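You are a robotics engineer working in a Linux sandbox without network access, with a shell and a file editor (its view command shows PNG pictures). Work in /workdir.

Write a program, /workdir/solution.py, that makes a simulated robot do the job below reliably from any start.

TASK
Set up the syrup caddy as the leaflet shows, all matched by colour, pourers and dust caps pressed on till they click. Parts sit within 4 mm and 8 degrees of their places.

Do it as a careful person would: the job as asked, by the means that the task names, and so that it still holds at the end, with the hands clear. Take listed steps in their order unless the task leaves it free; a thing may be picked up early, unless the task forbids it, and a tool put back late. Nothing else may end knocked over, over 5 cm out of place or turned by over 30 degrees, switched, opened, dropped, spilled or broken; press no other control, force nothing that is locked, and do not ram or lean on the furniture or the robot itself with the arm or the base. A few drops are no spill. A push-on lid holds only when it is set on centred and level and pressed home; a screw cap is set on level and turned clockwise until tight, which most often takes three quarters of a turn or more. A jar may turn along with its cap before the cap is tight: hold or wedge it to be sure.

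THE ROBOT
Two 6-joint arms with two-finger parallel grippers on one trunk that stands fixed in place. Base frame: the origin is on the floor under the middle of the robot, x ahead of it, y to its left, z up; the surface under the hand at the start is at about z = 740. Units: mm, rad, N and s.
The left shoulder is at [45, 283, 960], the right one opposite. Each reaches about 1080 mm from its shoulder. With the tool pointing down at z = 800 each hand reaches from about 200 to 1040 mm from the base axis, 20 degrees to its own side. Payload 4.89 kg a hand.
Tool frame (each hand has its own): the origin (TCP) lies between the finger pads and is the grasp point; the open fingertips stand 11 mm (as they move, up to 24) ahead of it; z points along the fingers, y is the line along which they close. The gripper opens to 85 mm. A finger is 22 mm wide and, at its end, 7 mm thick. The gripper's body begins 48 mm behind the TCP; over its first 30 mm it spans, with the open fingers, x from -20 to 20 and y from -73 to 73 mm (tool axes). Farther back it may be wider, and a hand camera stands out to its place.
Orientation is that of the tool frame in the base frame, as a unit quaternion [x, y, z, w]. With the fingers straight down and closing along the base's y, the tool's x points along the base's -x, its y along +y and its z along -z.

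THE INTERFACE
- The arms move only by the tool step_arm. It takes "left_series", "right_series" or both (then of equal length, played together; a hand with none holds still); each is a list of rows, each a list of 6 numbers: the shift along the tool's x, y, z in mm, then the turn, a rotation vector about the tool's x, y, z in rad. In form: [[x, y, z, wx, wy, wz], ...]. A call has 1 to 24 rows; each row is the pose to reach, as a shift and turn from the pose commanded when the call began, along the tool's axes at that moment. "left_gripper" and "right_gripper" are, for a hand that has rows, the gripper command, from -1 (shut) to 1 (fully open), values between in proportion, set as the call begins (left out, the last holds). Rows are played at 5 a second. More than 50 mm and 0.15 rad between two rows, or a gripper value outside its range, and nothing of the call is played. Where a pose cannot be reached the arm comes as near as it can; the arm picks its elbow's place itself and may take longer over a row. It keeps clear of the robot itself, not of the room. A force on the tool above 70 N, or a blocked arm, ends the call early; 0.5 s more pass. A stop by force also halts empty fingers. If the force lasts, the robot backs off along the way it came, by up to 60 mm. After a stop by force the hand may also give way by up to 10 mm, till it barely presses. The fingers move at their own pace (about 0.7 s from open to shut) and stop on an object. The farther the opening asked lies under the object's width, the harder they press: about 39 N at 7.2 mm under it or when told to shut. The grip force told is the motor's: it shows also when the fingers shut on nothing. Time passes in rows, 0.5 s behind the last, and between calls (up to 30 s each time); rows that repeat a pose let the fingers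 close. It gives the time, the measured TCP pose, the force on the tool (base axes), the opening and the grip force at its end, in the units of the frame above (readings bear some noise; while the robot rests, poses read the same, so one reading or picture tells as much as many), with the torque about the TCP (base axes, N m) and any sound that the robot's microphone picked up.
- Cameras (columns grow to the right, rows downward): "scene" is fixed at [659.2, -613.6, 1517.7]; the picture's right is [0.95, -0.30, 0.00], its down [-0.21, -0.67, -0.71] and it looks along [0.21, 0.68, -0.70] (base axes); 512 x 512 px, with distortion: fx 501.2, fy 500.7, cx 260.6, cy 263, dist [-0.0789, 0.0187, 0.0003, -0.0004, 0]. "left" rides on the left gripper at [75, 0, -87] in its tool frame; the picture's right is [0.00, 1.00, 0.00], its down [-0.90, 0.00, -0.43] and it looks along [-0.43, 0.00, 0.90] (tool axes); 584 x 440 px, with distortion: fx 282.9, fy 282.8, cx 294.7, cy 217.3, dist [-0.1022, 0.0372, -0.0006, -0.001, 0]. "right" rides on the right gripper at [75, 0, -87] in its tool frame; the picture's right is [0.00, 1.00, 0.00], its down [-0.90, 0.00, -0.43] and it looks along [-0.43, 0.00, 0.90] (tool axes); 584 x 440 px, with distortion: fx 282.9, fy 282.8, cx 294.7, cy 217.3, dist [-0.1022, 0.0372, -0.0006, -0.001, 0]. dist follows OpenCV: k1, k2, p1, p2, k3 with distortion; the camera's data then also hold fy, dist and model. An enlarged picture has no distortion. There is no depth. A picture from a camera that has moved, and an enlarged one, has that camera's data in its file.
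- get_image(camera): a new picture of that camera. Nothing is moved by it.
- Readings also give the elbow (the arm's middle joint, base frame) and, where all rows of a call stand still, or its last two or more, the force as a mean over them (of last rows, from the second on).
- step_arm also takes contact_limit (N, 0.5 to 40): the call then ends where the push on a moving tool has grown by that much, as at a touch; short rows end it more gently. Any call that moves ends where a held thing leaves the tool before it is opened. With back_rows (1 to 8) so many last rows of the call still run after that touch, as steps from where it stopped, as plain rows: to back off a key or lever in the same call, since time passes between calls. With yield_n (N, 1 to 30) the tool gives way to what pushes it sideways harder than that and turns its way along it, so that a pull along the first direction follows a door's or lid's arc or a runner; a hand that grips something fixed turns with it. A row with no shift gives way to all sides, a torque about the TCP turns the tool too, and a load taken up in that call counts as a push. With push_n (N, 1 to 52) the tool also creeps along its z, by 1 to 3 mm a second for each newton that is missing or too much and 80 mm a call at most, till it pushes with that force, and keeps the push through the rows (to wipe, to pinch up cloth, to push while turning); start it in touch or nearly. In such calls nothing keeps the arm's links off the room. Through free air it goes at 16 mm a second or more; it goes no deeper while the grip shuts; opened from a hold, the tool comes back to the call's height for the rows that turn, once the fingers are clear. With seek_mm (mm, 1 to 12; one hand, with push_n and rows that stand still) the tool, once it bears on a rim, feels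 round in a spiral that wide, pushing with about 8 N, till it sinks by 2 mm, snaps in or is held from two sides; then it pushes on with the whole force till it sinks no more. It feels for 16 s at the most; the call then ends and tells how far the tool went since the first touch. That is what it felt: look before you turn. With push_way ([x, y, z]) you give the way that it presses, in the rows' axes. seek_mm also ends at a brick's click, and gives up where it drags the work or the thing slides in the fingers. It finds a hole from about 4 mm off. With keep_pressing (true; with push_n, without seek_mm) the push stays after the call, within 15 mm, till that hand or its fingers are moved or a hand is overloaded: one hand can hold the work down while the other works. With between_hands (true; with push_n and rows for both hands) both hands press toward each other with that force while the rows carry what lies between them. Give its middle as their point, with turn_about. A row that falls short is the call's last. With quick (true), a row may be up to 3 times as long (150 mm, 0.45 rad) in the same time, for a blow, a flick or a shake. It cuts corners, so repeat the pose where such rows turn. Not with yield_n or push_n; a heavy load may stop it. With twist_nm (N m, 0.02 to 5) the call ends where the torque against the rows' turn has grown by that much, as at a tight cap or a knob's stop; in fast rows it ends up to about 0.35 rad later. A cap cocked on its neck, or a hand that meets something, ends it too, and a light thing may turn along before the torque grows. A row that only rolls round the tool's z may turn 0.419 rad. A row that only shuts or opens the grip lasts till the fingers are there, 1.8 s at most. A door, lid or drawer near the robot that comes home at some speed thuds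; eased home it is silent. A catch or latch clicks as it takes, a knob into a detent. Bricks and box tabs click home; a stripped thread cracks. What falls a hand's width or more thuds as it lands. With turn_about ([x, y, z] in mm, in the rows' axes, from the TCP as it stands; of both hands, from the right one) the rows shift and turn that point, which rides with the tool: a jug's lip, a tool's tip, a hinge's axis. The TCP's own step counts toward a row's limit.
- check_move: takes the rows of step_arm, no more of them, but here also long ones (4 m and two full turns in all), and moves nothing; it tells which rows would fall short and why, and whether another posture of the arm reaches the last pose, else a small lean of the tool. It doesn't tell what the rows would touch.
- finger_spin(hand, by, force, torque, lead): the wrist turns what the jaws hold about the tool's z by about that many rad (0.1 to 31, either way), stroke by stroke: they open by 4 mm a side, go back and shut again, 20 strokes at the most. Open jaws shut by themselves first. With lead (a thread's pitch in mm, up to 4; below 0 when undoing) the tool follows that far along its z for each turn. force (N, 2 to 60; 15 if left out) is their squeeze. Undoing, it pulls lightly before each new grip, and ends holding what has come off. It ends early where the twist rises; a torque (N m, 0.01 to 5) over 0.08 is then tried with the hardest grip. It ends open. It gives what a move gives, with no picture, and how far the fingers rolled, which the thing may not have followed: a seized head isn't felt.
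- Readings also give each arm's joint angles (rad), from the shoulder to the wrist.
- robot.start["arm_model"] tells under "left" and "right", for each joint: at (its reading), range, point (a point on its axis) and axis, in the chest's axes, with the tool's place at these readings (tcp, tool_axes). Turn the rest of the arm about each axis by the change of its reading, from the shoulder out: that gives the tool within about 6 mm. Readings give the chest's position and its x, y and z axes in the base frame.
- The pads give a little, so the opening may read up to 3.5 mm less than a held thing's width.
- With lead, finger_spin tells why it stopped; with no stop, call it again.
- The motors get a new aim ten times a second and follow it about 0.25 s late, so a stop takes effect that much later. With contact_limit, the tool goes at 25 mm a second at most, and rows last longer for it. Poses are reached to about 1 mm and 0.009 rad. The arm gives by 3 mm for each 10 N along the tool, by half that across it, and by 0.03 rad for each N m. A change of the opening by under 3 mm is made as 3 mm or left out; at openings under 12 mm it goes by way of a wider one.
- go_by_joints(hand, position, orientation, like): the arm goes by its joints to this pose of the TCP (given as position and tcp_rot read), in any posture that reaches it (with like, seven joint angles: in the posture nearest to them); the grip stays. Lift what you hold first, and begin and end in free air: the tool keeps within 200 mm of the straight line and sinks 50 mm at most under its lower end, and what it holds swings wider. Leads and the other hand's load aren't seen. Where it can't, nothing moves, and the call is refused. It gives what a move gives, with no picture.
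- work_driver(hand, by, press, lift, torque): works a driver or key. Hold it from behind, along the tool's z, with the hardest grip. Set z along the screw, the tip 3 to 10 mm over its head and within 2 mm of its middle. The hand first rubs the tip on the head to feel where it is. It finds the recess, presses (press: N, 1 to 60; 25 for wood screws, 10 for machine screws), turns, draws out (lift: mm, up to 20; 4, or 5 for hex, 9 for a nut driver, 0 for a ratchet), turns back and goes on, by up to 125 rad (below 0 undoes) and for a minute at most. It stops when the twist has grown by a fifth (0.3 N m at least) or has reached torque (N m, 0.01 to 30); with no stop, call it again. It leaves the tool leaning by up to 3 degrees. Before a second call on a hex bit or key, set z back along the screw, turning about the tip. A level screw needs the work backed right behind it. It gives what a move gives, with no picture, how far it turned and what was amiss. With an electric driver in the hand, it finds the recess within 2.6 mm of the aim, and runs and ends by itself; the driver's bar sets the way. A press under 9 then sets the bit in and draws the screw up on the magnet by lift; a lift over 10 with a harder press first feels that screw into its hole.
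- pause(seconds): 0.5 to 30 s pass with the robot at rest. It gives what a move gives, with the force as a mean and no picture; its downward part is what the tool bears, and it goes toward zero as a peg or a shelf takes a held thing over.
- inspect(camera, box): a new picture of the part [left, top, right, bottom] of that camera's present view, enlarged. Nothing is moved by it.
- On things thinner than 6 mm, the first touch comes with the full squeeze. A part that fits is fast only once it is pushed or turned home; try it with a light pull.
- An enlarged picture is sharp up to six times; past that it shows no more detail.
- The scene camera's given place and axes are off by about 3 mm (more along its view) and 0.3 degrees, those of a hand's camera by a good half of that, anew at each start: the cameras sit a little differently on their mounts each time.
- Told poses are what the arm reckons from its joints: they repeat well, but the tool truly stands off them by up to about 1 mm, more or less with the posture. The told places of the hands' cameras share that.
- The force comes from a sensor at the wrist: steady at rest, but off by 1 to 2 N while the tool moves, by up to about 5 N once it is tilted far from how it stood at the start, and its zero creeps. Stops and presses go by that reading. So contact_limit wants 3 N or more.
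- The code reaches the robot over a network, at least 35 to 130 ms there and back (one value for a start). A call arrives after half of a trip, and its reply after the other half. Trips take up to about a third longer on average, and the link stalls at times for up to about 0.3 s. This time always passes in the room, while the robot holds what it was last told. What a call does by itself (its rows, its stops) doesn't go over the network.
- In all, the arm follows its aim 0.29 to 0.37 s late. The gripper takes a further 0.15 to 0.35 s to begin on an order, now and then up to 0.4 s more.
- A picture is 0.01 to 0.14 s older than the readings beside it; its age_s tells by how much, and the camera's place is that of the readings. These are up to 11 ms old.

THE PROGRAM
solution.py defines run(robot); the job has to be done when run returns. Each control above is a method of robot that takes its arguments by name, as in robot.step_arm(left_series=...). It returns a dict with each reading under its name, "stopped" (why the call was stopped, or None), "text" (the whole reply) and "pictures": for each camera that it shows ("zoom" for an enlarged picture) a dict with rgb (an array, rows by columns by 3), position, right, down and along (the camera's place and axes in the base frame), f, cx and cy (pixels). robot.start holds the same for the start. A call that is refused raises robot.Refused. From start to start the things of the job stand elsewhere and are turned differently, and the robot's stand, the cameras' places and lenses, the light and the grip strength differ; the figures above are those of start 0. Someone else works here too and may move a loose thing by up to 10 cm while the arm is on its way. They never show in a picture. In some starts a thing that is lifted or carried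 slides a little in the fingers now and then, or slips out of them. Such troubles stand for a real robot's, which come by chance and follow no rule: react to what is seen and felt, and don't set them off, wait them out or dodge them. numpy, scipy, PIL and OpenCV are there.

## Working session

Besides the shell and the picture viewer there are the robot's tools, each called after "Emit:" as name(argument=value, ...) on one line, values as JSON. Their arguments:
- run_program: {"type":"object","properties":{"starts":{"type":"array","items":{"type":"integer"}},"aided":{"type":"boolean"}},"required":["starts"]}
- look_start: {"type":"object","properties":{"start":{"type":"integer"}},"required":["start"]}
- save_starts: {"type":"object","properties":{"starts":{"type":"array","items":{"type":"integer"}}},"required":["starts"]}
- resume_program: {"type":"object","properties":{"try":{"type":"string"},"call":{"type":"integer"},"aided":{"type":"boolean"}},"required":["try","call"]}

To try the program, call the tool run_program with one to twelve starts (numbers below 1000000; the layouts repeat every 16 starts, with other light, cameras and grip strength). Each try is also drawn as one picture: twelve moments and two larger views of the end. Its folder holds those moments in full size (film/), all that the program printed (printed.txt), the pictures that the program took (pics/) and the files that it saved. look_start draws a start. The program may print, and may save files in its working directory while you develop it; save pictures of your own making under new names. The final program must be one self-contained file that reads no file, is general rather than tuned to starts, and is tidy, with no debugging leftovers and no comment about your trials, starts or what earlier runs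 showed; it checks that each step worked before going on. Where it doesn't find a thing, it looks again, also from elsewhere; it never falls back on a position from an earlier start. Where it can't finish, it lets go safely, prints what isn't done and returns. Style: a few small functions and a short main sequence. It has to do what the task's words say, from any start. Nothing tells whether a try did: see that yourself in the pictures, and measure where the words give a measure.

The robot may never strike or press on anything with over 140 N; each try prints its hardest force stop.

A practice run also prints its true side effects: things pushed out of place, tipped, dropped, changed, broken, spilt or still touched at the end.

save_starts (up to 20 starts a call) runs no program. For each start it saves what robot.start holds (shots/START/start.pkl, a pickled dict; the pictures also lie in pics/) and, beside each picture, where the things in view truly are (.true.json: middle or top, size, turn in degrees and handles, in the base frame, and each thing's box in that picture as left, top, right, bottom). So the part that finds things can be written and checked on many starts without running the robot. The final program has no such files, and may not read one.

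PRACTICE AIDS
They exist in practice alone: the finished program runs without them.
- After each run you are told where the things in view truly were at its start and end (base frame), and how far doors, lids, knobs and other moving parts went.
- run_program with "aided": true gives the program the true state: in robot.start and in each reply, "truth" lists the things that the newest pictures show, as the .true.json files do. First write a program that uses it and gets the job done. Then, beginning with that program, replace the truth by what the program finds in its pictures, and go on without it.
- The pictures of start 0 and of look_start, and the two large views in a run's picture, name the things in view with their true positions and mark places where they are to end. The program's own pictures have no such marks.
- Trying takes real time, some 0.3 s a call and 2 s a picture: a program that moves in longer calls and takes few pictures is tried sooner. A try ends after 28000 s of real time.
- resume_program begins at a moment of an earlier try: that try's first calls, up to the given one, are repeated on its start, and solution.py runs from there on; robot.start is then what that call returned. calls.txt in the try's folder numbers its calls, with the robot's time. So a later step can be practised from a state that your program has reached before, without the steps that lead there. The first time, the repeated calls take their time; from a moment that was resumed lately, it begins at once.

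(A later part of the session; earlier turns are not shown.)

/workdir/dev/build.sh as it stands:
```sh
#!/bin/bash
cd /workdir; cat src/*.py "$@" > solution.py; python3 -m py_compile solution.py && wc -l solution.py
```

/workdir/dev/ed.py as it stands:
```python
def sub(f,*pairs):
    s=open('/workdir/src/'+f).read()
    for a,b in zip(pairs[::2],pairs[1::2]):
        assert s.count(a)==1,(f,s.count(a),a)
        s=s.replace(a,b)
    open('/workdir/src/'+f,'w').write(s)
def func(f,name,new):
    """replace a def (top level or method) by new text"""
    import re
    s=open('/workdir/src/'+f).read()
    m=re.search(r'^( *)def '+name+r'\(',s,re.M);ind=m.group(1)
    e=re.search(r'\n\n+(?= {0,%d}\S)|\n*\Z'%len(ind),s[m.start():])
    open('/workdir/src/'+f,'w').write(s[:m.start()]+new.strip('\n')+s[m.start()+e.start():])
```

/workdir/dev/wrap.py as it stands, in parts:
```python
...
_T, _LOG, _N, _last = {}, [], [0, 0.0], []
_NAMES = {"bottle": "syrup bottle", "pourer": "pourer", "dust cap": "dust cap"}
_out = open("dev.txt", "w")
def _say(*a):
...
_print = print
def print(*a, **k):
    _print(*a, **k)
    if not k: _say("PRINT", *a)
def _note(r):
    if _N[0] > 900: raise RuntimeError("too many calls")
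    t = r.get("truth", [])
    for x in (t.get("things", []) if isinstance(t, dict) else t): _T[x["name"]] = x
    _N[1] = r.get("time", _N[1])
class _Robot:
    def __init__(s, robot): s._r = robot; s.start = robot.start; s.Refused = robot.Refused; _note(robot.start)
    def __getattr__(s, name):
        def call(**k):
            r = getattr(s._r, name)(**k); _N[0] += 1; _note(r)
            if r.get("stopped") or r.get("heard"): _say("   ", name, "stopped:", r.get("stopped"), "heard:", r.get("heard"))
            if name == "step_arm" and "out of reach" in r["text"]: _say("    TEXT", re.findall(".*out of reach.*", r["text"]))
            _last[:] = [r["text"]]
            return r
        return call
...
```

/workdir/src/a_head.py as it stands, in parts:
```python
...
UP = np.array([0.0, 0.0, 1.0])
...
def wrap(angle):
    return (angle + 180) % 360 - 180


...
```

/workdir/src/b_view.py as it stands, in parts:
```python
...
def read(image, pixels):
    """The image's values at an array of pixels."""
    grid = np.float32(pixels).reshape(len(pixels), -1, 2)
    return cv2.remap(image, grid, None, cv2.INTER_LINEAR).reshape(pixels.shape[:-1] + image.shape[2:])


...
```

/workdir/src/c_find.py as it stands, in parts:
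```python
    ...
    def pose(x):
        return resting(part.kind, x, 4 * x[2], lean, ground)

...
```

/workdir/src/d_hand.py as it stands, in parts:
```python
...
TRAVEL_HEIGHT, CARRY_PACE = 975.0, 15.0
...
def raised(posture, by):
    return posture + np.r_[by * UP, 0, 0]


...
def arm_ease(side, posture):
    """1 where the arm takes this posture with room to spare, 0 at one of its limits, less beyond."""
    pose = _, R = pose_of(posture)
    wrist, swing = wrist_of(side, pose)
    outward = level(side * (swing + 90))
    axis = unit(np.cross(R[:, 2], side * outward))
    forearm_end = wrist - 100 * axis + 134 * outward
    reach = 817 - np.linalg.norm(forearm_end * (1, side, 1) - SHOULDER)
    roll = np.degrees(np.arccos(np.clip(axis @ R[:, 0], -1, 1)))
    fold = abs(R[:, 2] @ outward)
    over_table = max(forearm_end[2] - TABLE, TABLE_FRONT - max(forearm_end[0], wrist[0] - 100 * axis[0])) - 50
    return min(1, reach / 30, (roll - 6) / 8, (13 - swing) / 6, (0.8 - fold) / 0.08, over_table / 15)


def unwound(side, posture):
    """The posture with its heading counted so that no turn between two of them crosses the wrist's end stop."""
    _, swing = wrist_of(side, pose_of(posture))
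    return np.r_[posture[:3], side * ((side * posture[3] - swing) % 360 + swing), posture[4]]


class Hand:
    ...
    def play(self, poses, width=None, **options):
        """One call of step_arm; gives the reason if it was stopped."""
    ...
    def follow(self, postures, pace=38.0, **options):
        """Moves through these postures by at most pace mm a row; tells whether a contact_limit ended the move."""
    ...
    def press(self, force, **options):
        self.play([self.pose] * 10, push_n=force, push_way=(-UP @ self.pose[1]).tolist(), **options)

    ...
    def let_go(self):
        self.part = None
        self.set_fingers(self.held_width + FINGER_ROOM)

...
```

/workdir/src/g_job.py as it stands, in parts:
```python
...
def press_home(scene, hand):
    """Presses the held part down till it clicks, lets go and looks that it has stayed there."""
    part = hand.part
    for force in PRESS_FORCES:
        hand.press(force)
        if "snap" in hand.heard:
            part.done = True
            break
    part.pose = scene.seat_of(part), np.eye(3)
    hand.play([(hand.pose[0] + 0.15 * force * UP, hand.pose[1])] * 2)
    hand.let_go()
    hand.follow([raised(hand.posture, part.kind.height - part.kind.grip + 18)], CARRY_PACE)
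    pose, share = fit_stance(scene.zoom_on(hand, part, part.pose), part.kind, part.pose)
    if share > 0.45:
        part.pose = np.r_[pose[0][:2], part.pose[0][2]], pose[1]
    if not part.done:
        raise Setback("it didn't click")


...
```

Emit:
run_program(starts=[0,1,2,3,4,5], aided=true)

```text
start 0: the program ran to its end; ended at 823 s after 441 calls; force stops 0; side effects: none; picture: runs/016_start0/film.png
truly, at the start (base frame, mm): marble syrup caddy middle [872.0, 128.0, 757.0], turned -80.0 degrees; purple syrup bottle middle [726.0, 222.0, 799.0], turned -126.0 degrees; red syrup bottle middle [960.0, 441.0, 799.0], turned -71.0 degrees; blue syrup bottle middle [955.0, 357.0, 799.0], turned -69.0 degrees; yellow syrup bottle middle [845.0, 385.0, 799.0], turned -123.0 degrees; purple pourer middle [945.0, -251.0, 776.0], turned -92.0 degrees; purple dust cap middle [862.0, -165.0, 759.0], turned -123.0 degrees; red pourer middle [948.0, -135.0, 776.0], turned -92.0 degrees; red dust cap middle [823.0, -281.0, 759.0], turned -59.0 degrees; blue pourer middle [943.0, -309.0, 776.0], turned -92.0 degrees; blue dust cap middle [747.0, -44.0, 759.0], turned -71.0 degrees; yellow pourer middle [947.0, -193.0, 776.0], turned -92.0 degrees; yellow dust cap middle [716.0, -198.0, 759.0], turned -105.0 degrees
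truly, at the end (base frame, mm): marble syrup caddy middle [872.0, 128.0, 757.0], turned -80.0 degrees; purple syrup bottle middle [857.0, 248.0, 809.0], turned -78.0 degrees; red syrup bottle middle [871.0, 168.0, 809.0], turned -80.0 degrees; blue syrup bottle middle [885.0, 89.0, 809.0], turned -80.0 degrees; yellow syrup bottle middle [845.0, 385.0, 799.0], turned -123.0 degrees; purple pourer middle [857.0, 248.0, 882.0], turned -49.0 degrees; purple dust cap middle [857.0, 248.0, 901.0], turned -113.0 degrees; red pourer middle [871.0, 168.0, 882.0], turned -47.0 degrees; red dust cap middle [871.0, 168.0, 901.0], turned -36.0 degrees; blue pourer middle [885.0, 89.0, 882.0], turned -77.0 degrees; blue dust cap middle [885.0, 89.0, 901.0], turned -83.0 degrees; yellow pourer middle [947.0, -193.0, 776.0], turned -92.0 degrees; yellow dust cap middle [716.0, -198.0, 759.0], turned -105.0 degrees
the yellow bottle: the left arm didn't get there
the yellow bottle: the left arm didn't get there
the yellow bottle: the left arm didn't get there
the yellow bottle: the left arm didn't get there
the yellow bottle: the left arm didn't get there
the yellow bottle: the left arm didn't get there
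the yellow bottle: the left arm didn't get there
the yellow bottle: the left arm didn't get there
the yellow bottle: the left arm didn't get there
the yellow bottle: the left arm didn't get there
the yellow bottle: the left arm didn't get there
the yellow bottle: the left arm didn't get there
the red pourer: the right arm didn't get there
the blue pourer: the right arm didn't get there
the blue dust cap: the left arm didn't get there
the purple dust cap: the left arm didn't get there
the red dust cap: the right arm didn't get there
Not done: the yellow bottle, the yellow dust cap, the yellow pourer

start 1: the program ran to its end; ended at 688 s after 380 calls; force stops 0; side effects: none; picture: runs/016_start1/film.png
truly, at the start (base frame, mm): marble syrup caddy middle [851.0, 116.0, 757.0], turned -67.0 degrees; purple syrup bottle middle [818.0, 346.0, 799.0], turned -67.0 degrees; red syrup bottle middle [958.0, 489.0, 799.0], turned -111.0 degrees; blue syrup bottle middle [1005.0, 332.0, 799.0], turned -92.0 degrees; yellow syrup bottle middle [821.0, 448.0, 799.0], turned -79.0 degrees; purple pourer middle [917.0, -220.0, 776.0], turned -87.0 degrees; purple dust cap middle [748.0, -143.0, 759.0], turned -85.0 degrees; red pourer middle [911.0, -104.0, 776.0], turned -87.0 degrees; red dust cap middle [789.0, -245.0, 759.0], turned -100.0 degrees; blue pourer middle [920.0, -278.0, 776.0], turned -87.0 degrees; blue dust cap middle [834.0, -97.0, 759.0], turned -103.0 degrees; yellow pourer middle [914.0, -162.0, 776.0], turned -87.0 degrees; yellow dust cap middle [850.0, -258.0, 759.0], turned -88.0 degrees; beech pourer rest middle [916.0, -191.0, 751.0], turned -87.0 degrees
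truly, at the end (base frame, mm): marble syrup caddy middle [851.0, 116.0, 757.0], turned -67.0 degrees; purple syrup bottle middle [808.0, 229.0, 809.0], turned -66.0 degrees; red syrup bottle middle [840.0, 156.0, 809.0], turned -67.0 degrees; blue syrup bottle middle [873.0, 82.0, 809.0], turned -65.0 degrees; yellow syrup bottle middle [905.0, 9.0, 809.0], turned -65.0 degrees; purple pourer middle [808.0, 229.0, 882.0], turned -36.0 degrees; purple dust cap middle [808.0, 229.0, 901.0], turned -94.0 degrees; red pourer middle [840.0, 156.0, 882.0], turned -90.0 degrees; red dust cap middle [840.0, 156.0, 901.0], turned -79.0 degrees; blue pourer middle [873.0, 82.0, 882.0], turned -60.0 degrees; blue dust cap middle [873.0, 82.0, 901.0], turned -114.0 degrees; yellow pourer middle [905.0, 9.0, 882.0], turned -47.0 degrees; yellow dust cap middle [905.0, 9.0, 901.0], turned -64.0 degrees
the blue bottle: the left arm didn't get there
the red pourer: the right arm didn't get there
the yellow pourer: the right arm didn't get there
the purple pourer: the right arm didn't get there
the blue pourer: the right arm didn't get there
the blue dust cap: the left arm didn't get there
the red dust cap: the right arm didn't get there
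the yellow dust cap: the right arm didn't get there
The caddy is set up.

start 2: the program ran to its end; ended at 544 s after 337 calls; force stops 0; side effects: none; picture: runs/016_start2/film.png
truly, at the start (base frame, mm): marble syrup caddy middle [893.0, 135.0, 757.0], turned -102.0 degrees; purple syrup bottle middle [858.0, 374.0, 799.0], turned -85.0 degrees; red syrup bottle middle [961.0, 436.0, 799.0], turned -112.0 degrees; blue syrup bottle middle [972.0, 358.0, 799.0], turned -90.0 degrees; yellow syrup bottle middle [757.0, 338.0, 799.0], turned -71.0 degrees; purple pourer middle [930.0, -211.0, 776.0], turned -87.0 degrees; purple dust cap middle [749.0, -94.0, 759.0], turned -64.0 degrees; red pourer middle [924.0, -95.0, 776.0], turned -87.0 degrees; red dust cap middle [796.0, -160.0, 759.0], turned -124.0 degrees; blue pourer middle [933.0, -269.0, 776.0], turned -87.0 degrees; blue dust cap middle [727.0, -16.0, 759.0], turned -75.0 degrees; yellow pourer middle [927.0, -153.0, 776.0], turned -87.0 degrees; yellow dust cap middle [858.0, -127.0, 759.0], turned -89.0 degrees; beech pourer rest middle [928.0, -182.0, 751.0], turned -87.0 degrees
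truly, at the end (base frame, mm): marble syrup caddy middle [893.0, 135.0, 757.0], turned -102.0 degrees; purple syrup bottle middle [923.0, 252.0, 809.0], turned -102.0 degrees; red syrup bottle middle [908.0, 172.0, 809.0], turned -101.0 degrees; blue syrup bottle middle [890.0, 94.0, 809.0], turned -102.0 degrees; yellow syrup bottle middle [876.0, 16.0, 809.0], turned -103.0 degrees; purple pourer middle [923.0, 252.0, 882.0], turned -93.0 degrees; purple dust cap middle [749.0, -94.0, 759.0], turned -64.0 degrees; red pourer middle [908.0, 172.0, 882.0], turned -75.0 degrees; red dust cap middle [908.0, 172.0, 901.0], turned -136.0 degrees; blue pourer middle [933.0, -269.0, 776.0], turned -87.0 degrees; blue dust cap middle [727.0, -16.0, 759.0], turned -75.0 degrees; yellow pourer middle [876.0, 16.0, 882.0], turned -48.0 degrees; yellow dust cap middle [858.0, -127.0, 759.0], turned -89.0 degrees
the yellow pourer: the right arm didn't get there
the blue pourer: row 1 steps farther than a row can; nothing moved
the blue pourer: the left arm didn't get there
the blue pourer: the left arm didn't get there
the blue pourer: the left arm didn't get there
the blue pourer: the left arm didn't get there
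the blue pourer: the left arm didn't get there
the blue pourer: the left arm didn't get there
the blue pourer: the left arm didn't get there
the blue pourer: the left arm didn't get there
the blue pourer: the left arm didn't get there
the blue pourer: the left arm didn't get there
the blue pourer: the left arm didn't get there
the yellow dust cap: the left arm didn't get there
the yellow dust cap: the left arm didn't get there
the yellow dust cap: the left arm didn't get there
the yellow dust cap: the left arm didn't get there
the yellow dust cap: the left arm didn't get there
the yellow dust cap: the left arm didn't get there
the yellow dust cap: the left arm didn't get there
the yellow dust cap: the left arm didn't get there
the yellow dust cap: the left arm didn't get there
the yellow dust cap: the left arm didn't get there
the yellow dust cap: the left arm didn't get there
the yellow dust cap: the left arm didn't get there
the purple dust cap: the left arm didn't get there
the purple dust cap: the left arm didn't get there
the purple dust cap: the left arm didn't get there
the purple dust cap: the left arm didn't get there
the purple dust cap: the left arm didn't get there
the purple dust cap: the left arm didn't get there
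the purple dust cap: the left arm didn't get there
the purple dust cap: the left arm didn't get there
the purple dust cap: the left arm didn't get there
the purple dust cap: the left arm didn't get there
the purple dust cap: the left arm didn't get there
the purple dust cap: the left arm didn't get there
the red dust cap: the left arm didn't get there
the red dust cap: the left arm didn't get there
the red dust cap: the left arm didn't get there
the red dust cap: the left arm didn't get there
the red dust cap: the left arm didn't get there
the red dust cap: the left arm didn't get there
the red dust cap: the left arm didn't get there
the red dust cap: the left arm didn't get there
the red dust cap: the left arm didn't get there
the red dust cap: the left arm didn't get there
Not done: the purple dust cap, the blue dust cap, the yellow dust cap, the blue pourer

start 3: the program ran to its end; ended at 729 s after 395 calls; force stops 0; side effects: none; picture: runs/016_start3/film.png
truly, at the start (base frame, mm): marble syrup caddy middle [868.0, 135.0, 757.0], turned -113.0 degrees; purple syrup bottle middle [818.0, 367.0, 799.0], turned -84.0 degrees; red syrup bottle middle [961.0, 448.0, 799.0], turned -87.0 degrees; blue syrup bottle middle [991.0, 365.0, 799.0], turned -100.0 degrees; yellow syrup bottle middle [915.0, 362.0, 799.0], turned -85.0 degrees; purple pourer middle [924.0, -259.0, 776.0], turned -98.0 degrees; purple dust cap middle [793.0, -114.0, 759.0], turned -110.0 degrees; red pourer middle [940.0, -144.0, 776.0], turned -98.0 degrees; red dust cap middle [813.0, -242.0, 759.0], turned -65.0 degrees; blue pourer middle [916.0, -316.0, 776.0], turned -98.0 degrees; blue dust cap middle [777.0, -65.0, 759.0], turned -67.0 degrees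; yellow pourer middle [932.0, -201.0, 776.0], turned -98.0 degrees; yellow dust cap middle [851.0, -164.0, 759.0], turned -118.0 degrees
truly, at the end (base frame, mm): marble syrup caddy middle [868.0, 135.0, 757.0], turned -113.0 degrees; purple syrup bottle middle [922.0, 242.0, 809.0], turned -115.0 degrees; red syrup bottle middle [890.0, 168.0, 809.0], turned -115.0 degrees; blue syrup bottle middle [858.0, 96.0, 809.0], turned -114.0 degrees; yellow syrup bottle middle [826.0, 22.0, 809.0], turned -112.0 degrees; purple pourer middle [922.0, 242.0, 882.0], turned -35.0 degrees; purple dust cap middle [922.0, 242.0, 901.0], turned -118.0 degrees; red pourer middle [890.0, 168.0, 882.0], turned -39.0 degrees; red dust cap middle [890.0, 168.0, 901.0], turned -21.0 degrees; blue pourer middle [858.0, 96.0, 882.0], turned -87.0 degrees; blue dust cap middle [858.0, 96.0, 901.0], turned -68.0 degrees; yellow pourer middle [826.0, 22.0, 882.0], turned -44.0 degrees; yellow dust cap middle [826.0, 22.0, 901.0], turned -107.0 degrees
the red pourer: the right arm didn't get there
the yellow pourer: the right arm didn't get there
the purple pourer: the left arm didn't get there
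the blue pourer: the right arm didn't get there
the blue dust cap: the right arm didn't get there
the purple dust cap: the left arm didn't get there
the yellow dust cap: the right arm didn't get there
the red dust cap: the left arm didn't get there
The caddy is set up.

start 4: the program ran to its end; ended at 692 s after 383 calls; force stops 0; side effects: none; picture: runs/016_start4/film.png
truly, at the start (base frame, mm): marble syrup caddy middle [922.0, 129.0, 757.0], turned -96.0 degrees; purple syrup bottle middle [755.0, 250.0, 799.0], turned -95.0 degrees; red syrup bottle middle [1063.0, 450.0, 799.0], turned -81.0 degrees; blue syrup bottle middle [928.0, 351.0, 799.0], turned -83.0 degrees; yellow syrup bottle middle [968.0, 467.0, 799.0], turned -73.0 degrees; purple pourer middle [933.0, -257.0, 776.0], turned -99.0 degrees; purple dust cap middle [763.0, -54.0, 759.0], turned -119.0 degrees; red pourer middle [951.0, -142.0, 776.0], turned -99.0 degrees; red dust cap middle [844.0, -156.0, 759.0], turned -102.0 degrees; blue pourer middle [925.0, -314.0, 776.0], turned -99.0 degrees; blue dust cap middle [851.0, -81.0, 759.0], turned -68.0 degrees; yellow pourer middle [942.0, -200.0, 776.0], turned -99.0 degrees; yellow dust cap middle [807.0, -211.0, 759.0], turned -78.0 degrees
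truly, at the end (base frame, mm): marble syrup caddy middle [922.0, 129.0, 757.0], turned -96.0 degrees; purple syrup bottle middle [941.0, 247.0, 809.0], turned -95.0 degrees; red syrup bottle middle [932.0, 168.0, 809.0], turned -97.0 degrees; blue syrup bottle middle [924.0, 88.0, 809.0], turned -96.0 degrees; yellow syrup bottle middle [916.0, 8.0, 809.0], turned -97.0 degrees; purple pourer middle [941.0, 247.0, 882.0], turned -57.0 degrees; purple dust cap middle [941.0, 247.0, 901.0], turned -125.0 degrees; red pourer middle [932.0, 168.0, 882.0], turned -45.0 degrees; red dust cap middle [932.0, 168.0, 901.0], turned -66.0 degrees; blue pourer middle [924.0, 88.0, 882.0], turned -78.0 degrees; blue dust cap middle [924.0, 88.0, 901.0], turned -66.0 degrees; yellow pourer middle [916.0, 8.0, 882.0], turned -51.0 degrees; yellow dust cap middle [916.0, 8.0, 901.0], turned -67.0 degrees
the red pourer: the right arm didn't get there
the yellow pourer: the right arm didn't get there
the blue pourer: the right arm didn't get there
the blue dust cap: the left arm didn't get there
the purple dust cap: the left arm didn't get there
the red dust cap: the right arm didn't get there
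the yellow dust cap: the right arm didn't get there
The caddy is set up.

start 5: the program ran to its end; ended at 698 s after 384 calls; force stops 0; side effects: none; picture: runs/016_start5/film.png
truly, at the start (base frame, mm): marble syrup caddy middle [900.0, 135.0, 757.0], turned -78.0 degrees; purple syrup bottle middle [815.0, 361.0, 799.0], turned -75.0 degrees; red syrup bottle middle [995.0, 440.0, 799.0], turned -75.0 degrees; blue syrup bottle middle [901.0, 355.0, 799.0], turned -97.0 degrees; yellow syrup bottle middle [867.0, 469.0, 799.0], turned -71.0 degrees; purple pourer middle [961.0, -248.0, 776.0], turned -113.0 degrees; purple dust cap middle [752.0, -63.0, 759.0], turned -126.0 degrees; red pourer middle [1006.0, -141.0, 776.0], turned -113.0 degrees; red dust cap middle [770.0, -268.0, 759.0], turned -71.0 degrees; blue pourer middle [939.0, -302.0, 776.0], turned -113.0 degrees; blue dust cap middle [813.0, -90.0, 759.0], turned -109.0 degrees; yellow pourer middle [983.0, -195.0, 776.0], turned -113.0 degrees; yellow dust cap middle [806.0, -171.0, 759.0], turned -124.0 degrees
truly, at the end (base frame, mm): marble syrup caddy middle [900.0, 135.0, 757.0], turned -78.0 degrees; purple syrup bottle middle [882.0, 254.0, 809.0], turned -78.0 degrees; red syrup bottle middle [898.0, 176.0, 809.0], turned -79.0 degrees; blue syrup bottle middle [915.0, 97.0, 809.0], turned -78.0 degrees; yellow syrup bottle middle [929.0, 20.0, 809.0], turned -78.0 degrees; purple pourer middle [882.0, 254.0, 882.0], turned -74.0 degrees; purple dust cap middle [882.0, 254.0, 901.0], turned -133.0 degrees; red pourer middle [898.0, 176.0, 882.0], turned -80.0 degrees; red dust cap middle [898.0, 176.0, 901.0], turned -59.0 degrees; blue pourer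 middle [915.0, 97.0, 882.0], turned -96.0 degrees; blue dust cap middle [915.0, 97.0, 901.0], turned -92.0 degrees; yellow pourer middle [929.0, 20.0, 882.0], turned -87.0 degrees; yellow dust cap middle [929.0, 20.0, 901.0], turned -114.0 degrees
the red pourer: the right arm didn't get there
the yellow pourer: the right arm didn't get there
the purple pourer: the right arm didn't get there
the blue pourer: the right arm didn't get there
the blue dust cap: the right arm didn't get there
the purple dust cap: it isn't where it was seen
the yellow dust cap: the right arm didn't get there
The caddy is set up.
```

```bash
cd /workdir; for i in 0 1 2 3; do echo == $i; grep -h "TEXT\|FOLLOW" runs/016_start$i/dev.txt | cut -c1-260 | awk '!s[substr($0,14,70)]++' | head -14; done; grep -n -B12 -A6 "steps farther" runs/016_start2/dev.txt | cut -c1-220
```

```text
== 0
[120 t=190]     TEXT ['left hand out of reach, approached as far as the arm can: row 13 (row 13: joint 3 at its end (1 is at the shoulder); short by 6.0 mm and 0.122 rad)']
[120 t=190] FOLLOW left from [714.7 196.6 975.3  55.1  49.9] to [842.  384.6 975.   -3.   34. ] ended [748.1 248.1 974.4 137.3  45.2] ease 0.6508213091213091 0.5448292877611813
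[131 t=212] FOLLOW left from [713.9 196.9 975.3  55.1  49.9] to [841.8 384.6 975.   -3.   34. ] ended [748.2 248.4 974.5 137.4  45.3] ease 0.6507203266116354 0.5457607123255954
[142 t=233] FOLLOW left from [714.8 197.  975.1  55.1  49.9] to [841.8 384.7 975.   -3.   34. ] ended [747.7 248.6 974.6 137.1  45.7] ease 0.6565163593923437 0.5460654467246904
[153 t=255] FOLLOW left from [714.4 197.  975.7  54.8  50. ] to [842.  384.5 975.   -3.   34. ] ended [747.9 248.3 974.5 137.2  45.3] ease 0.6563071384159832 0.5445743882367162
[164 t=277] FOLLOW left from [715.2 197.1 975.8  54.9  49.9] to [841.9 384.6 975.   -3.   34. ] ended [747.4 248.9 974.6 137.3  45.6] ease 0.6619077370451933 0.5448501670650252
[175 t=299] FOLLOW left from [714.6 196.8 975.5  55.1  49.9] to [842.  384.5 975.   -3.   34. ] ended [748.4 249.1 974.5 137.6  45.1] ease 0.6557013766616299 0.544393559566466
[186 t=320] FOLLOW left from [714.1 197.3 974.8  55.   49.8] to [841.7 384.5 975.   -3.   34. ] ended [747.1 248.8 975.  137.3  45.7] ease 0.6695372647600867 0.5449477060051167
[197 t=342] FOLLOW left from [714.9 197.2 974.7  55.4  49.8] to [841.8 384.5 975.   -3.   34. ] ended [748.1 249.  974.3 137.   45.3] ease 0.6658693082772921 0.544797273721177
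[208 t=364] FOLLOW left from [714.6 196.7 974.6  54.9  49.9] to [841.9 384.8 975.   -3.   34. ] ended [748.  249.  974.9 137.6  45.4] ease 0.6600188337492748 0.5468955824917239
[219 t=386] FOLLOW left from [715.  197.4 974.7  55.1  49.9] to [842.  384.4 975.   -3.   34. ] ended [747.4 248.8 975.1 137.5  45.3] ease 0.6542943068325854 0.5434104187623812
[230 t=408] FOLLOW left from [714.3 197.6 974.6  54.8  50. ] to [841.9 384.5 975.   -3.   34. ] ended [748.  249.3 974.6 137.2  45.4] ease 0.6455960232016611 0.5442829016916855
[241 t=430] FOLLOW left from [715.3 197.3 975.3  55.4  50.1] to [841.6 384.6 975.   -3.   34. ] ended [748.1 249.3 974.4 137.4  45.3] ease 0.6153945830962904 0.5461597830860085
[296 t=533] FOLLOW right from [861.1 168.4 894.2  -3.1  47.7] to [861.1 168.4 954.2  -3.1  47.7] ended [862.9 168.3 936.3  -3.1  46.2] ease 1 1
== 1
[87 t=126]     TEXT ['left hand out of reach, approached as far as the arm can: row 5 (row 5: joint 3 at its end (1 is at the shoulder); short by 6.0 mm and 0.122 rad)']
[87 t=126] FOLLOW left from [868.4 149.1 974.8  53.4  49.7] to [998.1 334.1 975.  -15.   40. ] ended [879.3 167.2 974.4  81.1  49.1] ease 0.7902799535434823 1
[206 t=341] FOLLOW right from [832.6 156.9 895.1  -9.3  41.5] to [832.6 156.9 955.1  -9.3  41.5] ended [834.3 156.8 943.5  -9.2  40.7] ease 1 1
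[231 t=391] FOLLOW right from [898.8  10.2 895.7  -9.1  39.7] to [898.8  10.2 955.7  -9.1  39.7] ended [900.2  10.4 938.2  -9.1  38.5] ease 1 1
[256 t=443] FOLLOW right from [800.  228.5 895.6   3.1  40.8] to [800.  228.5 955.6   3.1  40.8] ended [801.7 228.2 943.8   3.2  39.9] ease 1 1
[280 t=493] FOLLOW right from [868.3  81.9 896.1   5.9  35. ] to [868.3  81.9 956.1   5.9  35. ] ended [869.8  81.8 943.6   5.9  34.4] ease 1 1
[305 t=542] FOLLOW left from [864.7  81.1 916.    9.1  41.1] to [864.7  81.1 964.    9.1  41.1] ended [865.7  81.5 949.3   9.2  40.5] ease 1 1
[354 t=636] FOLLOW right from [832.7 156.2 916.6  -0.5  40.9] to [832.7 156.2 964.6  -0.5  40.9] ended [833.5 155.7 953.4  -0.4  40.2] ease 1 1
[378 t=683] FOLLOW right from [896.9   9.  916.4   2.8  40.5] to [896.9   9.  964.4   2.8  40.5] ended [897.7   9.7 953.3   2.8  40.5] ease 1 1
== 2
[218 t=350] FOLLOW right from [868.6  17.1 896.   -9.3  41.8] to [868.6  17.1 956.   -9.3  41.8] ended [870.2  16.8 937.9  -9.4  40.4] ease 1 1
[265 t=446]     TEXT ['left hand out of reach, approached as far as the arm can: row 16 (row 16: joint 3 at its end (1 is at the shoulder); short by 2.0 mm and 0.07 rad)']
[266 t=447] FOLLOW left from [ 831.1  221.1 1010.4  234.1   40.1] to [ 650.  150. 1090.    0.   40.] ended [ 829.1  220.3 1010.3  233.1   40. ] ease -0.027115269579792312 0.8652501043302503
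[267 t=448] FOLLOW left from [ 829.1  220.3 1010.3  233.1   40. ] to [ 650.  150. 1090.    0.   40.] ended [ 827.9  220.6 1010.1  232.6   40.1] ease -0.0433608483743645 0.8652501043302503
[268 t=449] FOLLOW left from [ 827.9  220.6 1010.1  232.6   40.1] to [ 650.  150. 1090.    0.   40.] ended [ 825.9  219.9 1010.   231.5   39.6] ease -0.06258993389178992 0.8652501043302503
[269 t=450] FOLLOW left from [ 825.9  219.9 1010.   231.5   39.6] to [ 650.  150. 1090.    0.   40.] ended [ 823.8  220.2 1010.5  231.1   39.6] ease -0.06482601962840136 0.8652501043302503
[270 t=451] FOLLOW left from [ 823.8  220.2 1010.5  231.1   39.6] to [ 650.  150. 1090.    0.   40.] ended [ 822.7  219.6 1009.2  230.2   39.5] ease -0.03712318511405404 0.8652501043302503
[271 t=452] FOLLOW left from [ 822.7  219.6 1009.2  230.2   39.5] to [ 650.  150. 1090.    0.   40.] ended [ 820.7  219.5 1009.   229.6   39.6] ease -0.06127366152909796 0.8652501043302503
[272 t=453] FOLLOW left from [ 820.7  219.5 1009.   229.6   39.6] to [ 650.  150. 1090.    0.   40.] ended [ 819.2  219.2 1009.1  228.8   39.5] ease -0.05420474533934415 0.8652501043302503
[273 t=454] FOLLOW left from [ 819.2  219.2 1009.1  228.8   39.5] to [ 650.  150. 1090.    0.   40.] ended [ 817.   219.1 1009.2  228.    39.6] ease -0.08015910733989813 0.8652501043302503
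[274 t=454] FOLLOW left from [ 817.   219.1 1009.2  228.    39.6] to [ 650.  150. 1090.    0.   40.] ended [ 816.   218.9 1009.2  227.1   39.1] ease -0.07912070352580637 0.8652501043302503
[275 t=455] FOLLOW left from [ 816.   218.9 1009.2  227.1   39.1] to [ 650.  150. 1090.    0.   40.] ended [ 813.6  218.7 1009.6  226.6   39.2] ease -0.09393743175487164 0.8652501043302503
[276 t=456] FOLLOW left from [ 813.6  218.7 1009.6  226.6   39.2] to [ 650.  150. 1090.    0.   40.] ended [ 811.7  218.6 1009.4  225.5   39.2] ease -0.07025390276973363 0.8652501043302503
[277 t=457] FOLLOW left from [ 811.7  218.6 1009.4  225.5   39.2] to [ 650.  150. 1090.    0.   40.] ended [ 810.7  218.3 1009.   225.1   39.1] ease -0.0943480618290323 0.8652501043302503
== 3
[199 t=320] FOLLOW right from [879.1 167.8 893.7   2.9  47.1] to [879.1 167.8 953.7   2.9  47.1] ended [880.6 168.  942.8   3.   46.4] ease 1 1
[224 t=374] FOLLOW right from [819.2  22.3 895.   -9.1  41.3] to [819.2  22.3 955.   -9.1  41.3] ended [820.2  22.1 944.7  -9.   40.6] ease 1 1
[269 t=468] FOLLOW left from [915.7 236.8 893.8  36.2  41.9] to [915.7 236.8 953.8  36.2  41.9] ended [916.3 237.5 938.2  36.2  40.8] ease 1 1
[295 t=525] FOLLOW right from [850.8  96.8 894.6  -9.4  41.3] to [850.8  96.8 954.6  -9.4  41.3] ended [852.6  96.7 936.9  -9.4  40.2] ease 1 1
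[319 t=571] FOLLOW right from [850.8  96.6 915.1  -9.1  41.1] to [850.8  96.6 963.1  -9.1  41.1] ended [851.7  96.3 952.7  -9.2  40.9] ease 1 1
[344 t=624] FOLLOW left from [914.3 240.3 915.2  11.8  41.4] to [914.3 240.3 963.2  11.8  41.4] ended [915.1 240.3 953.1  11.9  40.7] ease 0.9805135473390032 0.9805135473390032
[368 t=672] FOLLOW right from [819.5  22.7 916.1  -8.9  40.6] to [819.5  22.7 964.1  -8.9  40.6] ended [818.9  22.3 953.5  -8.8  40.1] ease 1 1
[393 t=724] FOLLOW left from [882.7 163.6 916.2  36.3  40.9] to [882.7 163.6 964.2  36.3  40.9] ended [884.2 163.4 952.6  36.2  40.2] ease 1 1
226-[253 t=426]    fit#103 pourer moved [-0.3 -0.3  4.3] lean 10.7 share 0.29
227-[253 t=426]    fit#104 pourer moved [ 0.7 -0.   8.1] lean 12.5 share 0.31
228-[253 t=426] straighten 40.39 from 39.78 [841.2 272.8 911.8] lean 0.8 err [ 0.2  0.8 -0.2] yaw -93.0 (1.0s)
229-[254 t=426]    fit#105 bottle moved [-0.3  0.8  0. ] lean 0.0 share 0.74
230-[254 t=426] measure_seat [923.1 252.2 851.8] (0.1s)
231-[258 t=433] lower left 2.6 (0.0s)
232-[258 t=433] press_home 
233-[259 t=436]     step_arm stopped: None heard: snap
234-[259 t=436] press 24 {} z [916.5 254.4 894.8] (0.0s)
235-[263 t=441]    stance#106 pourer moved [ 0.   0.2 -0.6] lean 0.0 share 0.39
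236-[263 t=441] advance the purple pourer done True [923.1 252.2 881.8] lean 0.0 err [ 0.1  0.2 -0.2] yaw -93.0 (2.1s)
237-[265 t=446]     TEXT ['left hand out of reach, approached as far as the arm can: row 16 (row 16: joint 3 at its end (1 is at the shoulder); short by 2.0 mm and 0.07 rad)']
238:[265 t=446] PRINT the blue pourer: row 1 steps farther than a row can; nothing moved
239-[265 t=446] free_hand 
240-[265 t=446] free_hand 
241-[266 t=447]     TEXT ['left hand out of reach, approached as far as the arm can: row 1 (row 1: joint 3 at its end (1 is at the shoulder); short by 5.0 mm and 0.105 rad)']
242-[266 t=447] FOLLOW left from [ 831.1  221.1 1010.4  234.1   40.1] to [ 650.  150. 1090.    0.   40.] ended [ 829.1  220.3 1010.3  233.1   40. ] ease -0.027115269579792312 0.8652501043302503
243-[266 t=447] PRINT the blue pourer: the left arm didn't get there
244-[266 t=447] free_hand 
```

```bash
cd /workdir/dev; grep -n -A3 "push_n" e3.py | head -20; python3 - <<'EOF'
from ed import *
func('d_hand.py','unwound','''
def unwound(side, posture):
    """The posture with its heading counted so that no turn between two of them crosses the wrist's end stop."""
    return np.r_[posture[:3], side * ((side * posture[3] + 100) % 360 - 100), posture[4]]
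''')
sub('d_hand.py',"""    roll = np.degrees(np.arccos(np.clip(axis @ R[:, 0], -1, 1)))
""","""    roll = np.degrees(np.arccos(np.clip(axis @ R[:, 0], -1, 1)))
    if (side * posture[3] - swing) % 360 > 215:
        roll = -roll
""")
s=open('wrap.py').read()
s=s.replace('''            _last[:] = [r["text"]]
''','''            if name == "step_arm":
                h = "left" if "left_series" in k else "right"
                _print(_N[0], f"t={_N[1]:.1f}", h, len(k[h + "_series"]), {a: np.round(b, 2).tolist() for a, b in k.items() if "series" not in a}, np.round(k[h + "_series"][-1][:3], 1).tolist(), "->", r[h + "_position"], "F", r[h + "_ft_force"], "w", r[h + "_grip_width"], r.get("heard") or "", file=_calls, flush=True)
''').replace('_out = open("dev.txt", "w")','_out, _calls = open("dev.txt", "w"), open("moves.txt", "w")')
open('wrap.py','w').write(s)
EOF
cd ..;  cat > dev/x2.py <<'EOF'

def _run(robot):
    h = Hand(robot, "right"); h.held_width = 29.7
    h.press(24); h.play([(h.pose[0] + 0.15 * 24 * UP, h.pose[1])] * 2); h.let_go()
    h.play([h.pose] * 3); h.play([h.pose] * 3)
    h.follow([raised(h.posture, 60)], CARRY_PACE)
EOF
grep -n -A4 "press_home" runs/016_start3/dev.txt | head -6; dev/build.sh dev/wrap.py dev/x2.py
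```

```text
50:        A.play([(A.p,A.R)]*4,push_n=9,seek_mm=4,push_way=[float(v) for v in A.R.T@-UP]);brief(A,'seek');print('    above',A.p-q)
51-    if press:
52-        p0=A.p
53-        for n in (24,34,44):
54:            A.play([(A.p,A.R)]*10,push_n=n,push_way=[float(v) for v in A.R.T@-UP]);brief(A,'push %d'%n)
55-            if 'snap' in A.r.get('heard',''): break
56-        A.play([(A.p,A.R)]*2);brief(A,'rest')
57-    A.grip(K[kind]['open']);A.go(A.p+20*UP,step=10);A.go(np.r_[A.p[:2],975])
127:[195 t=312] press_home 
128-[196 t=315]     step_arm stopped: None heard: snap
129-[196 t=315] press 24 {} z [879.3 167.8 894.8] (0.0s)
130-[199 t=320] FOLLOW right from [879.1 167.8 893.7   2.9  47.1] to [879.1 167.8 953.7   2.9  47.1] ended [880.6 168.  942.8   3.   46.4] ease 1 1
131-[199 t=320] PRINT the red pourer: the right arm didn't get there
--
1284 solution.py
```

Emit:
resume_program(try="016_start3", call=195)

```text
start 3: the program ran to its end; ended at 312 s after 0 calls; force stops 0; side effects: sc pourer1 is still touched; picture: runs/017_start3/film.png
truly, at the start (base frame, mm): marble syrup caddy middle [868.0, 135.0, 757.0], turned -113.0 degrees; purple syrup bottle middle [818.0, 367.0, 799.0], turned -84.0 degrees; red syrup bottle middle [961.0, 448.0, 799.0], turned -87.0 degrees; blue syrup bottle middle [991.0, 365.0, 799.0], turned -100.0 degrees; yellow syrup bottle middle [915.0, 362.0, 799.0], turned -85.0 degrees; purple pourer middle [924.0, -259.0, 776.0], turned -98.0 degrees; purple dust cap middle [793.0, -114.0, 759.0], turned -110.0 degrees; red pourer middle [940.0, -144.0, 776.0], turned -98.0 degrees; red dust cap middle [813.0, -242.0, 759.0], turned -65.0 degrees; blue pourer middle [916.0, -316.0, 776.0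], turned -98.0 degrees; blue dust cap middle [777.0, -65.0, 759.0], turned -67.0 degrees; yellow pourer middle [932.0, -201.0, 776.0], turned -98.0 degrees; yellow dust cap middle [851.0, -164.0, 759.0], turned -118.0 degrees
truly, at the end (base frame, mm): marble syrup caddy middle [868.0, 135.0, 757.0], turned -113.0 degrees; purple syrup bottle middle [921.0, 242.0, 809.0], turned -114.0 degrees; red syrup bottle middle [889.0, 168.0, 809.0], turned -115.0 degrees; blue syrup bottle middle [858.0, 95.0, 809.0], turned -114.0 degrees; yellow syrup bottle middle [826.0, 22.0, 809.0], turned -112.0 degrees; purple pourer middle [924.0, -259.0, 776.0], turned -98.0 degrees; purple dust cap middle [793.0, -114.0, 759.0], turned -110.0 degrees; red pourer middle [890.0, 168.0, 883.0], turned -38.0 degrees; red dust cap middle [813.0, -242.0, 759.0], turned -65.0 degrees; blue pourer middle [916.0, -316.0, 776.0], turned -98.0 degrees; blue dust cap middle [777.0, -65.0, 759.0], turned -67.0 degrees; yellow pourer middle [932.0, -201.0, 776.0], turned -98.0 degrees; yellow dust cap middle [851.0, -164.0, 759.0], turned -118.0 degrees; leaflet middle [1189.0, 103.0, 873.0], turned -101.0 degrees; beech pourer rest middle [928.0, -230.0, 751.0], turned -98.0 degrees
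Traceback (most recent call last):
  File "solution.py", line 1263, in run
    _run(_Robot(robot))
    ~~~~^^^^^^^^^^^^^^^
  File "solution.py", line 1281, in _run
    h = Hand(robot, "right"); h.held_width = 29.7
  File "solution.py", line 571, in __init__
    self.first_pose, self.first_view = self.pose, View(robot.start["pictures"][name], self.mount)
                                                       ~~~~~~~~~~~~~~~~~~~~~~~^^^^^^
KeyError: 'right'
```

```bash
cd /workdir; cat $(ls -d runs/017*)/moves.txt
```

```text
(no output)
```

```bash
cd /workdir; python3 - <<'EOF'
s=open('dev/wrap.py').read()
s=s.replace('''    def __init__(s, robot): s._r = robot; s.start = robot.start; s.Refused = robot.Refused; _note(robot.start)
''','''    def __init__(s, robot):
        s._r = robot; s.start = dict(robot.start); s.Refused = robot.Refused; _note(robot.start)
        if "arm_model" not in s.start or "left" not in s.start["pictures"] or "right" not in s.start["pictures"]:
            replies = [robot.get_image(camera=c) for c in ("left", "right")]
            s.start = dict(replies[0], **{k: v for k, v in robot.start.items() if k not in replies[0]}); s.start["pictures"] = {c: r["pictures"][c] for c, r in zip(("left", "right"), replies)}
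''')
open('dev/wrap.py','w').write(s)
EOF
dev/build.sh dev/wrap.py dev/x2.py
```

```text
1288 solution.py
```

Emit:
resume_program(try="016_start3", call=195)

```text
start 3: the program ran to its end; ended at 324 s after 8 calls; force stops 0; side effects: none; picture: runs/018_start3/film.png
truly, at the start (base frame, mm): marble syrup caddy middle [868.0, 135.0, 757.0], turned -113.0 degrees; purple syrup bottle middle [818.0, 367.0, 799.0], turned -84.0 degrees; red syrup bottle middle [961.0, 448.0, 799.0], turned -87.0 degrees; blue syrup bottle middle [991.0, 365.0, 799.0], turned -100.0 degrees; yellow syrup bottle middle [915.0, 362.0, 799.0], turned -85.0 degrees; purple pourer middle [924.0, -259.0, 776.0], turned -98.0 degrees; purple dust cap middle [793.0, -114.0, 759.0], turned -110.0 degrees; red pourer middle [940.0, -144.0, 776.0], turned -98.0 degrees; red dust cap middle [813.0, -242.0, 759.0], turned -65.0 degrees; blue pourer middle [916.0, -316.0, 776.0], turned -98.0 degrees; blue dust cap middle [777.0, -65.0, 759.0], turned -67.0 degrees; yellow pourer middle [932.0, -201.0, 776.0], turned -98.0 degrees; yellow dust cap middle [851.0, -164.0, 759.0], turned -118.0 degrees
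truly, at the end (base frame, mm): marble syrup caddy middle [868.0, 135.0, 757.0], turned -113.0 degrees; purple syrup bottle middle [921.0, 242.0, 809.0], turned -114.0 degrees; red syrup bottle middle [889.0, 168.0, 809.0], turned -115.0 degrees; blue syrup bottle middle [858.0, 95.0, 809.0], turned -114.0 degrees; yellow syrup bottle middle [826.0, 22.0, 809.0], turned -112.0 degrees; purple pourer middle [924.0, -259.0, 776.0], turned -98.0 degrees; purple dust cap middle [793.0, -114.0, 759.0], turned -110.0 degrees; red pourer middle [889.0, 168.0, 882.0], turned -38.0 degrees; red dust cap middle [813.0, -242.0, 759.0], turned -65.0 degrees; blue pourer middle [916.0, -316.0, 776.0], turned -98.0 degrees; blue dust cap middle [777.0, -65.0, 759.0], turned -67.0 degrees; yellow pourer middle [932.0, -201.0, 776.0], turned -98.0 degrees; yellow dust cap middle [851.0, -164.0, 759.0], turned -118.0 degrees; leaflet middle [1189.0, 103.0, 873.0], turned -101.0 degrees; beech pourer rest middle [928.0, -230.0, 751.0], turned -98.0 degrees
Traceback (most recent call last):
  File "solution.py", line 1267, in run
    _run(_Robot(robot))
    ~~~~^^^^^^^^^^^^^^^
  File "solution.py", line 1288, in _run
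    h.follow([raised(h.posture, 60)], CARRY_PACE)
    ~~~~~~~~^^^^^^^^^^^^^^^^^^^^^^^^^^^^^^^^^^^^^
  File "solution.py", line 1276, in _f
    try: return _follow(s, postures, *a, **k)
                ~~~~~~~^^^^^^^^^^^^^^^^^^^^^^
  File "solution.py", line 613, in follow
    raise Setback(f"the {self.name} arm didn't get there")
<run_path>.Setback: the right arm didn't get there
```

```bash
cd /workdir; cat $(ls -d runs/018*)/moves.txt
```

```text
1 t=315.1 right 10 {'push_n': 24, 'push_way': [-0.72, -0.0, 0.69]} [0.0, 0.0, 0.0] -> [879.0, 167.5, 894.6] F [-0.9, -1.4, 23.5] w 29.0 snap
2 t=316.3 right 2 {} [2.6, -0.0, -2.4] -> [879.8, 167.9, 894.6] F [-2.5, -1.1, 19.5] w 29.0 
3 t=318.9 right 3 {'right_gripper': 0.08} [0.0, 0.0, 0.0] -> [879.4, 167.7, 894.6] F [-0.4, -0.2, 0.1] w 45.8 
4 t=320.2 right 3 {} [0.0, 0.0, 0.0] -> [879.4, 167.7, 894.6] F [-0.2, 0.3, 0.1] w 45.8 
5 t=321.7 right 3 {} [0.0, 0.0, 0.0] -> [879.4, 167.7, 894.6] F [-0.3, -0.1, 0.0] w 45.8 
6 t=323.7 right 6 {} [43.9, -0.1, -40.9] -> [880.4, 167.8, 942.8] F [-0.2, 0.7, -0.3] w 45.8 
```

```bash
cd /workdir/dev; python3 - <<'EOF'
from ed import *
sub('g_job.py',"    hand.play([(hand.pose[0] + 0.15 * force * UP, hand.pose[1])] * 2)\n","    hand.press(2)\n")
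EOF
cat > st.py <<'EOF'
import sys,re,glob,collections,numpy as np
C=collections.defaultdict(list)
for f in sorted(sum((glob.glob(f'/workdir/runs/{int(r):03d}_start*/dev.txt') for r in sys.argv[1:]),[])):
    L=open(f).read().split('\n');tag=f.split('/')[-2]
    for i,l in enumerate(L):
        m=re.search(r'(fit|stance)#(\d+) (.*) moved .* share ([\d.]+)',l)
        if m:
            nxt=next(x for x in L[i:] if not re.search('fit#|stance#|stopped:',x));ctx=nxt.split('] ')[1].split()[0]
            if ctx=='lower': ctx='hover'
            if ctx=='straighten':
                j=i
                if 'fit#' in L[i-1]: continue
                sh=[]
                while 'fit#' in L[j]: sh.append(float(L[j].split()[-1]));j+=1
                C[ctx+' first',m[3]].append((float(m[4]),tag,m[2]));C[ctx+' best',m[3]].append((max(sh),tag,int(m[2])+int(np.argmax(sh))));continue
            C[ctx,m[3]].append((float(m[4]),tag,m[2]))
for k,v in sorted(C.items()):
    v.sort();print(k,len(v),'median %.2f'%v[len(v)//2][0],' '.join(f'{a:.2f}@{b[1:].replace("_start","/")}#{c}' for a,b,c in v[:5]))
EOF
python3 st.py 16; grep -h -B6 -A8 "isn't where" ../runs/016_start5/dev.txt | cut -c1-200; grep -h "lower left" ../runs/016_start*/dev.txt | awk '{print $5}' | sort -n | tr '\n' ' '; grep -h " press " ../runs/016_start*/dev.txt | awk '{print $4,$5,$6}' | sort | uniq -c
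```

```text
('PRINT', 'dust cap') 1 median 0.15 0.15@16/5#96
('advance', 'dust cap') 3 median 0.83 0.80@16/5#102 0.83@16/1#117 0.85@16/5#113
('advance', 'pourer') 4 median 0.54 0.39@16/2#106 0.48@16/4#63 0.54@16/0#90 0.55@16/2#51
('find', 'bottle') 37 median 0.84 0.66@16/3#2 0.71@16/3#3 0.72@16/1#3 0.73@16/1#2 0.73@16/1#21
('find', 'dust cap') 25 median 0.98 0.95@16/3#6 0.95@16/3#8 0.95@16/5#98 0.96@16/1#5 0.96@16/2#8
('find', 'pourer') 28 median 0.84 0.77@16/4#10 0.79@16/4#9 0.80@16/0#11 0.80@16/4#11 0.80@16/5#10
('hover', 'bottle') 23 median 0.98 0.88@16/4#30 0.91@16/1#34 0.95@16/2#30 0.96@16/1#23 0.96@16/1#28
('hover', 'dust cap') 20 median 0.82 0.59@16/5#78 0.72@16/3#115 0.73@16/3#111 0.74@16/0#114 0.74@16/3#119
('hover', 'pourer') 26 median 0.71 0.62@16/2#89 0.67@16/3#75 0.68@16/0#73 0.68@16/4#65 0.69@16/4#60
('measure_seat', 'bottle') 22 median 0.78 0.68@16/4#36 0.70@16/4#81 0.71@16/3#109 0.73@16/2#69 0.74@16/1#72
('measure_seat', 'pourer') 20 median 0.74 0.64@16/1#116 0.67@16/4#85 0.70@16/0#112 0.70@16/0#116 0.71@16/1#112
('read_label', 'bottle') 60 median 0.76 0.64@16/4#22 0.65@16/1#36 0.66@16/2#27 0.67@16/5#32 0.68@16/2#22
('straighten best', 'bottle') 24 median 0.92 0.74@16/1#29 0.85@16/5#26 0.86@16/4#31 0.87@16/4#26 0.88@16/4#21
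('straighten best', 'dust cap') 20 median 0.92 0.67@16/5#80 0.75@16/5#111 0.81@16/0#115 0.85@16/4#92 0.86@16/0#111
('straighten best', 'pourer') 26 median 0.66 0.60@16/4#43 0.63@16/5#71 0.64@16/2#72 0.64@16/3#76 0.64@16/4#66
('straighten first', 'bottle') 24 median 0.92 0.74@16/1#29 0.85@16/5#26 0.86@16/4#31 0.87@16/4#26 0.88@16/4#21
('straighten first', 'dust cap') 20 median 0.92 0.32@16/5#79 0.47@16/5#109 0.48@16/0#119 0.81@16/0#115 0.85@16/4#92
('straighten first', 'pourer') 26 median 0.66 0.60@16/4#43 0.62@16/5#61 0.64@16/2#35 0.64@16/2#72 0.64@16/3#76
[297 t=535] free_hand 
[297 t=535] free_hand 
[302 t=542] survey  (0.4s)
[302 t=542] advance ---- the purple dust cap
[302 t=542] plan_move the purple dust cap to [881.9 253.1 881.8] ease 1.00 left [744.5 -66.5 773.9  21.   40. ] [875.  251.3 915.6  15.   40. ] (0.3s)
[306 t=551]    stance#96 dust cap moved [ 2.3  0.6 -0.3] lean 0.0 share 0.15
[306 t=551] PRINT the purple dust cap: it isn't where it was seen
[306 t=551] free_hand 
[306 t=551] free_hand 
[312 t=559]    stance#98 dust cap moved [-1.3 -0.1  0.1] lean 0.0 share 0.95
[312 t=559] find the purple dust cap [750.8 -64.  759.1] lean 0.0 err [-1.2 -1.   0.1] yaw -126.0 (0.3s)
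[312 t=559] survey  (0.6s)
[312 t=559] advance ---- the purple dust cap
[312 t=559] plan_move the purple dust cap to [881.7 253.2 881.8] ease 1.00 left [744.  -66.6 773.8  21.   40. ] [874.8 251.3 915.6  15.   40. ] (0.3s)
[316 t=568]    stance#99 dust cap moved [ 0.9 -0.1  0.4] lean 0.0 share 0.81
-0.7 -0.7 -0.5 -0.4 -0.4 -0.4 -0.4 -0.4 -0.4 -0.3 -0.3 -0.3 -0.2 -0.2 -0.2 -0.2 -0.2 -0.1 -0.1 -0.1 -0.1 -0.1 -0.1 -0.0 -0.0 -0.0 -0.0 0.0 0.0 0.0 0.1 0.1 0.1 0.1 0.1 0.1 0.1 0.1 0.1 0.2 0.2 0.2 0.2 0.2 0.2 0.2 0.2 0.2 0.2 0.2 0.3 0.3 0.3 0.3 0.4 0.4 0.4 0.5 0.5 0.5 0.5 0.6 0.6 0.6 0.6 0.6 0.7 0.7 0.8 1.0 1.1 1.2 1.2 1.2 1.2 1.3 1.3 1.3 1.6 1.6 1.6 1.6 1.7 1.7 1.8 1.9 2.0 2.0 2.0 2.1 2.1 2.1 2.2 2.2 2.3 2.4 2.4 2.4 2.4 2.5 2.5 2.5 2.5 2.5 2.6 2.6 2.6 2.6 2.6 2.6 2.7 2.7 2.8 2.8 2.9 2.9 3.0 3.0 3.2 3.2 3.3 3.3 3.3 3.3 3.3 3.4 3.4 3.4 3.4 3.4 3.5 3.5 3.5 3.6 3.7 3.7 3.8 4.1 23.2      42 24 {} z
     14 34 {} z
      2 44 {} z
```

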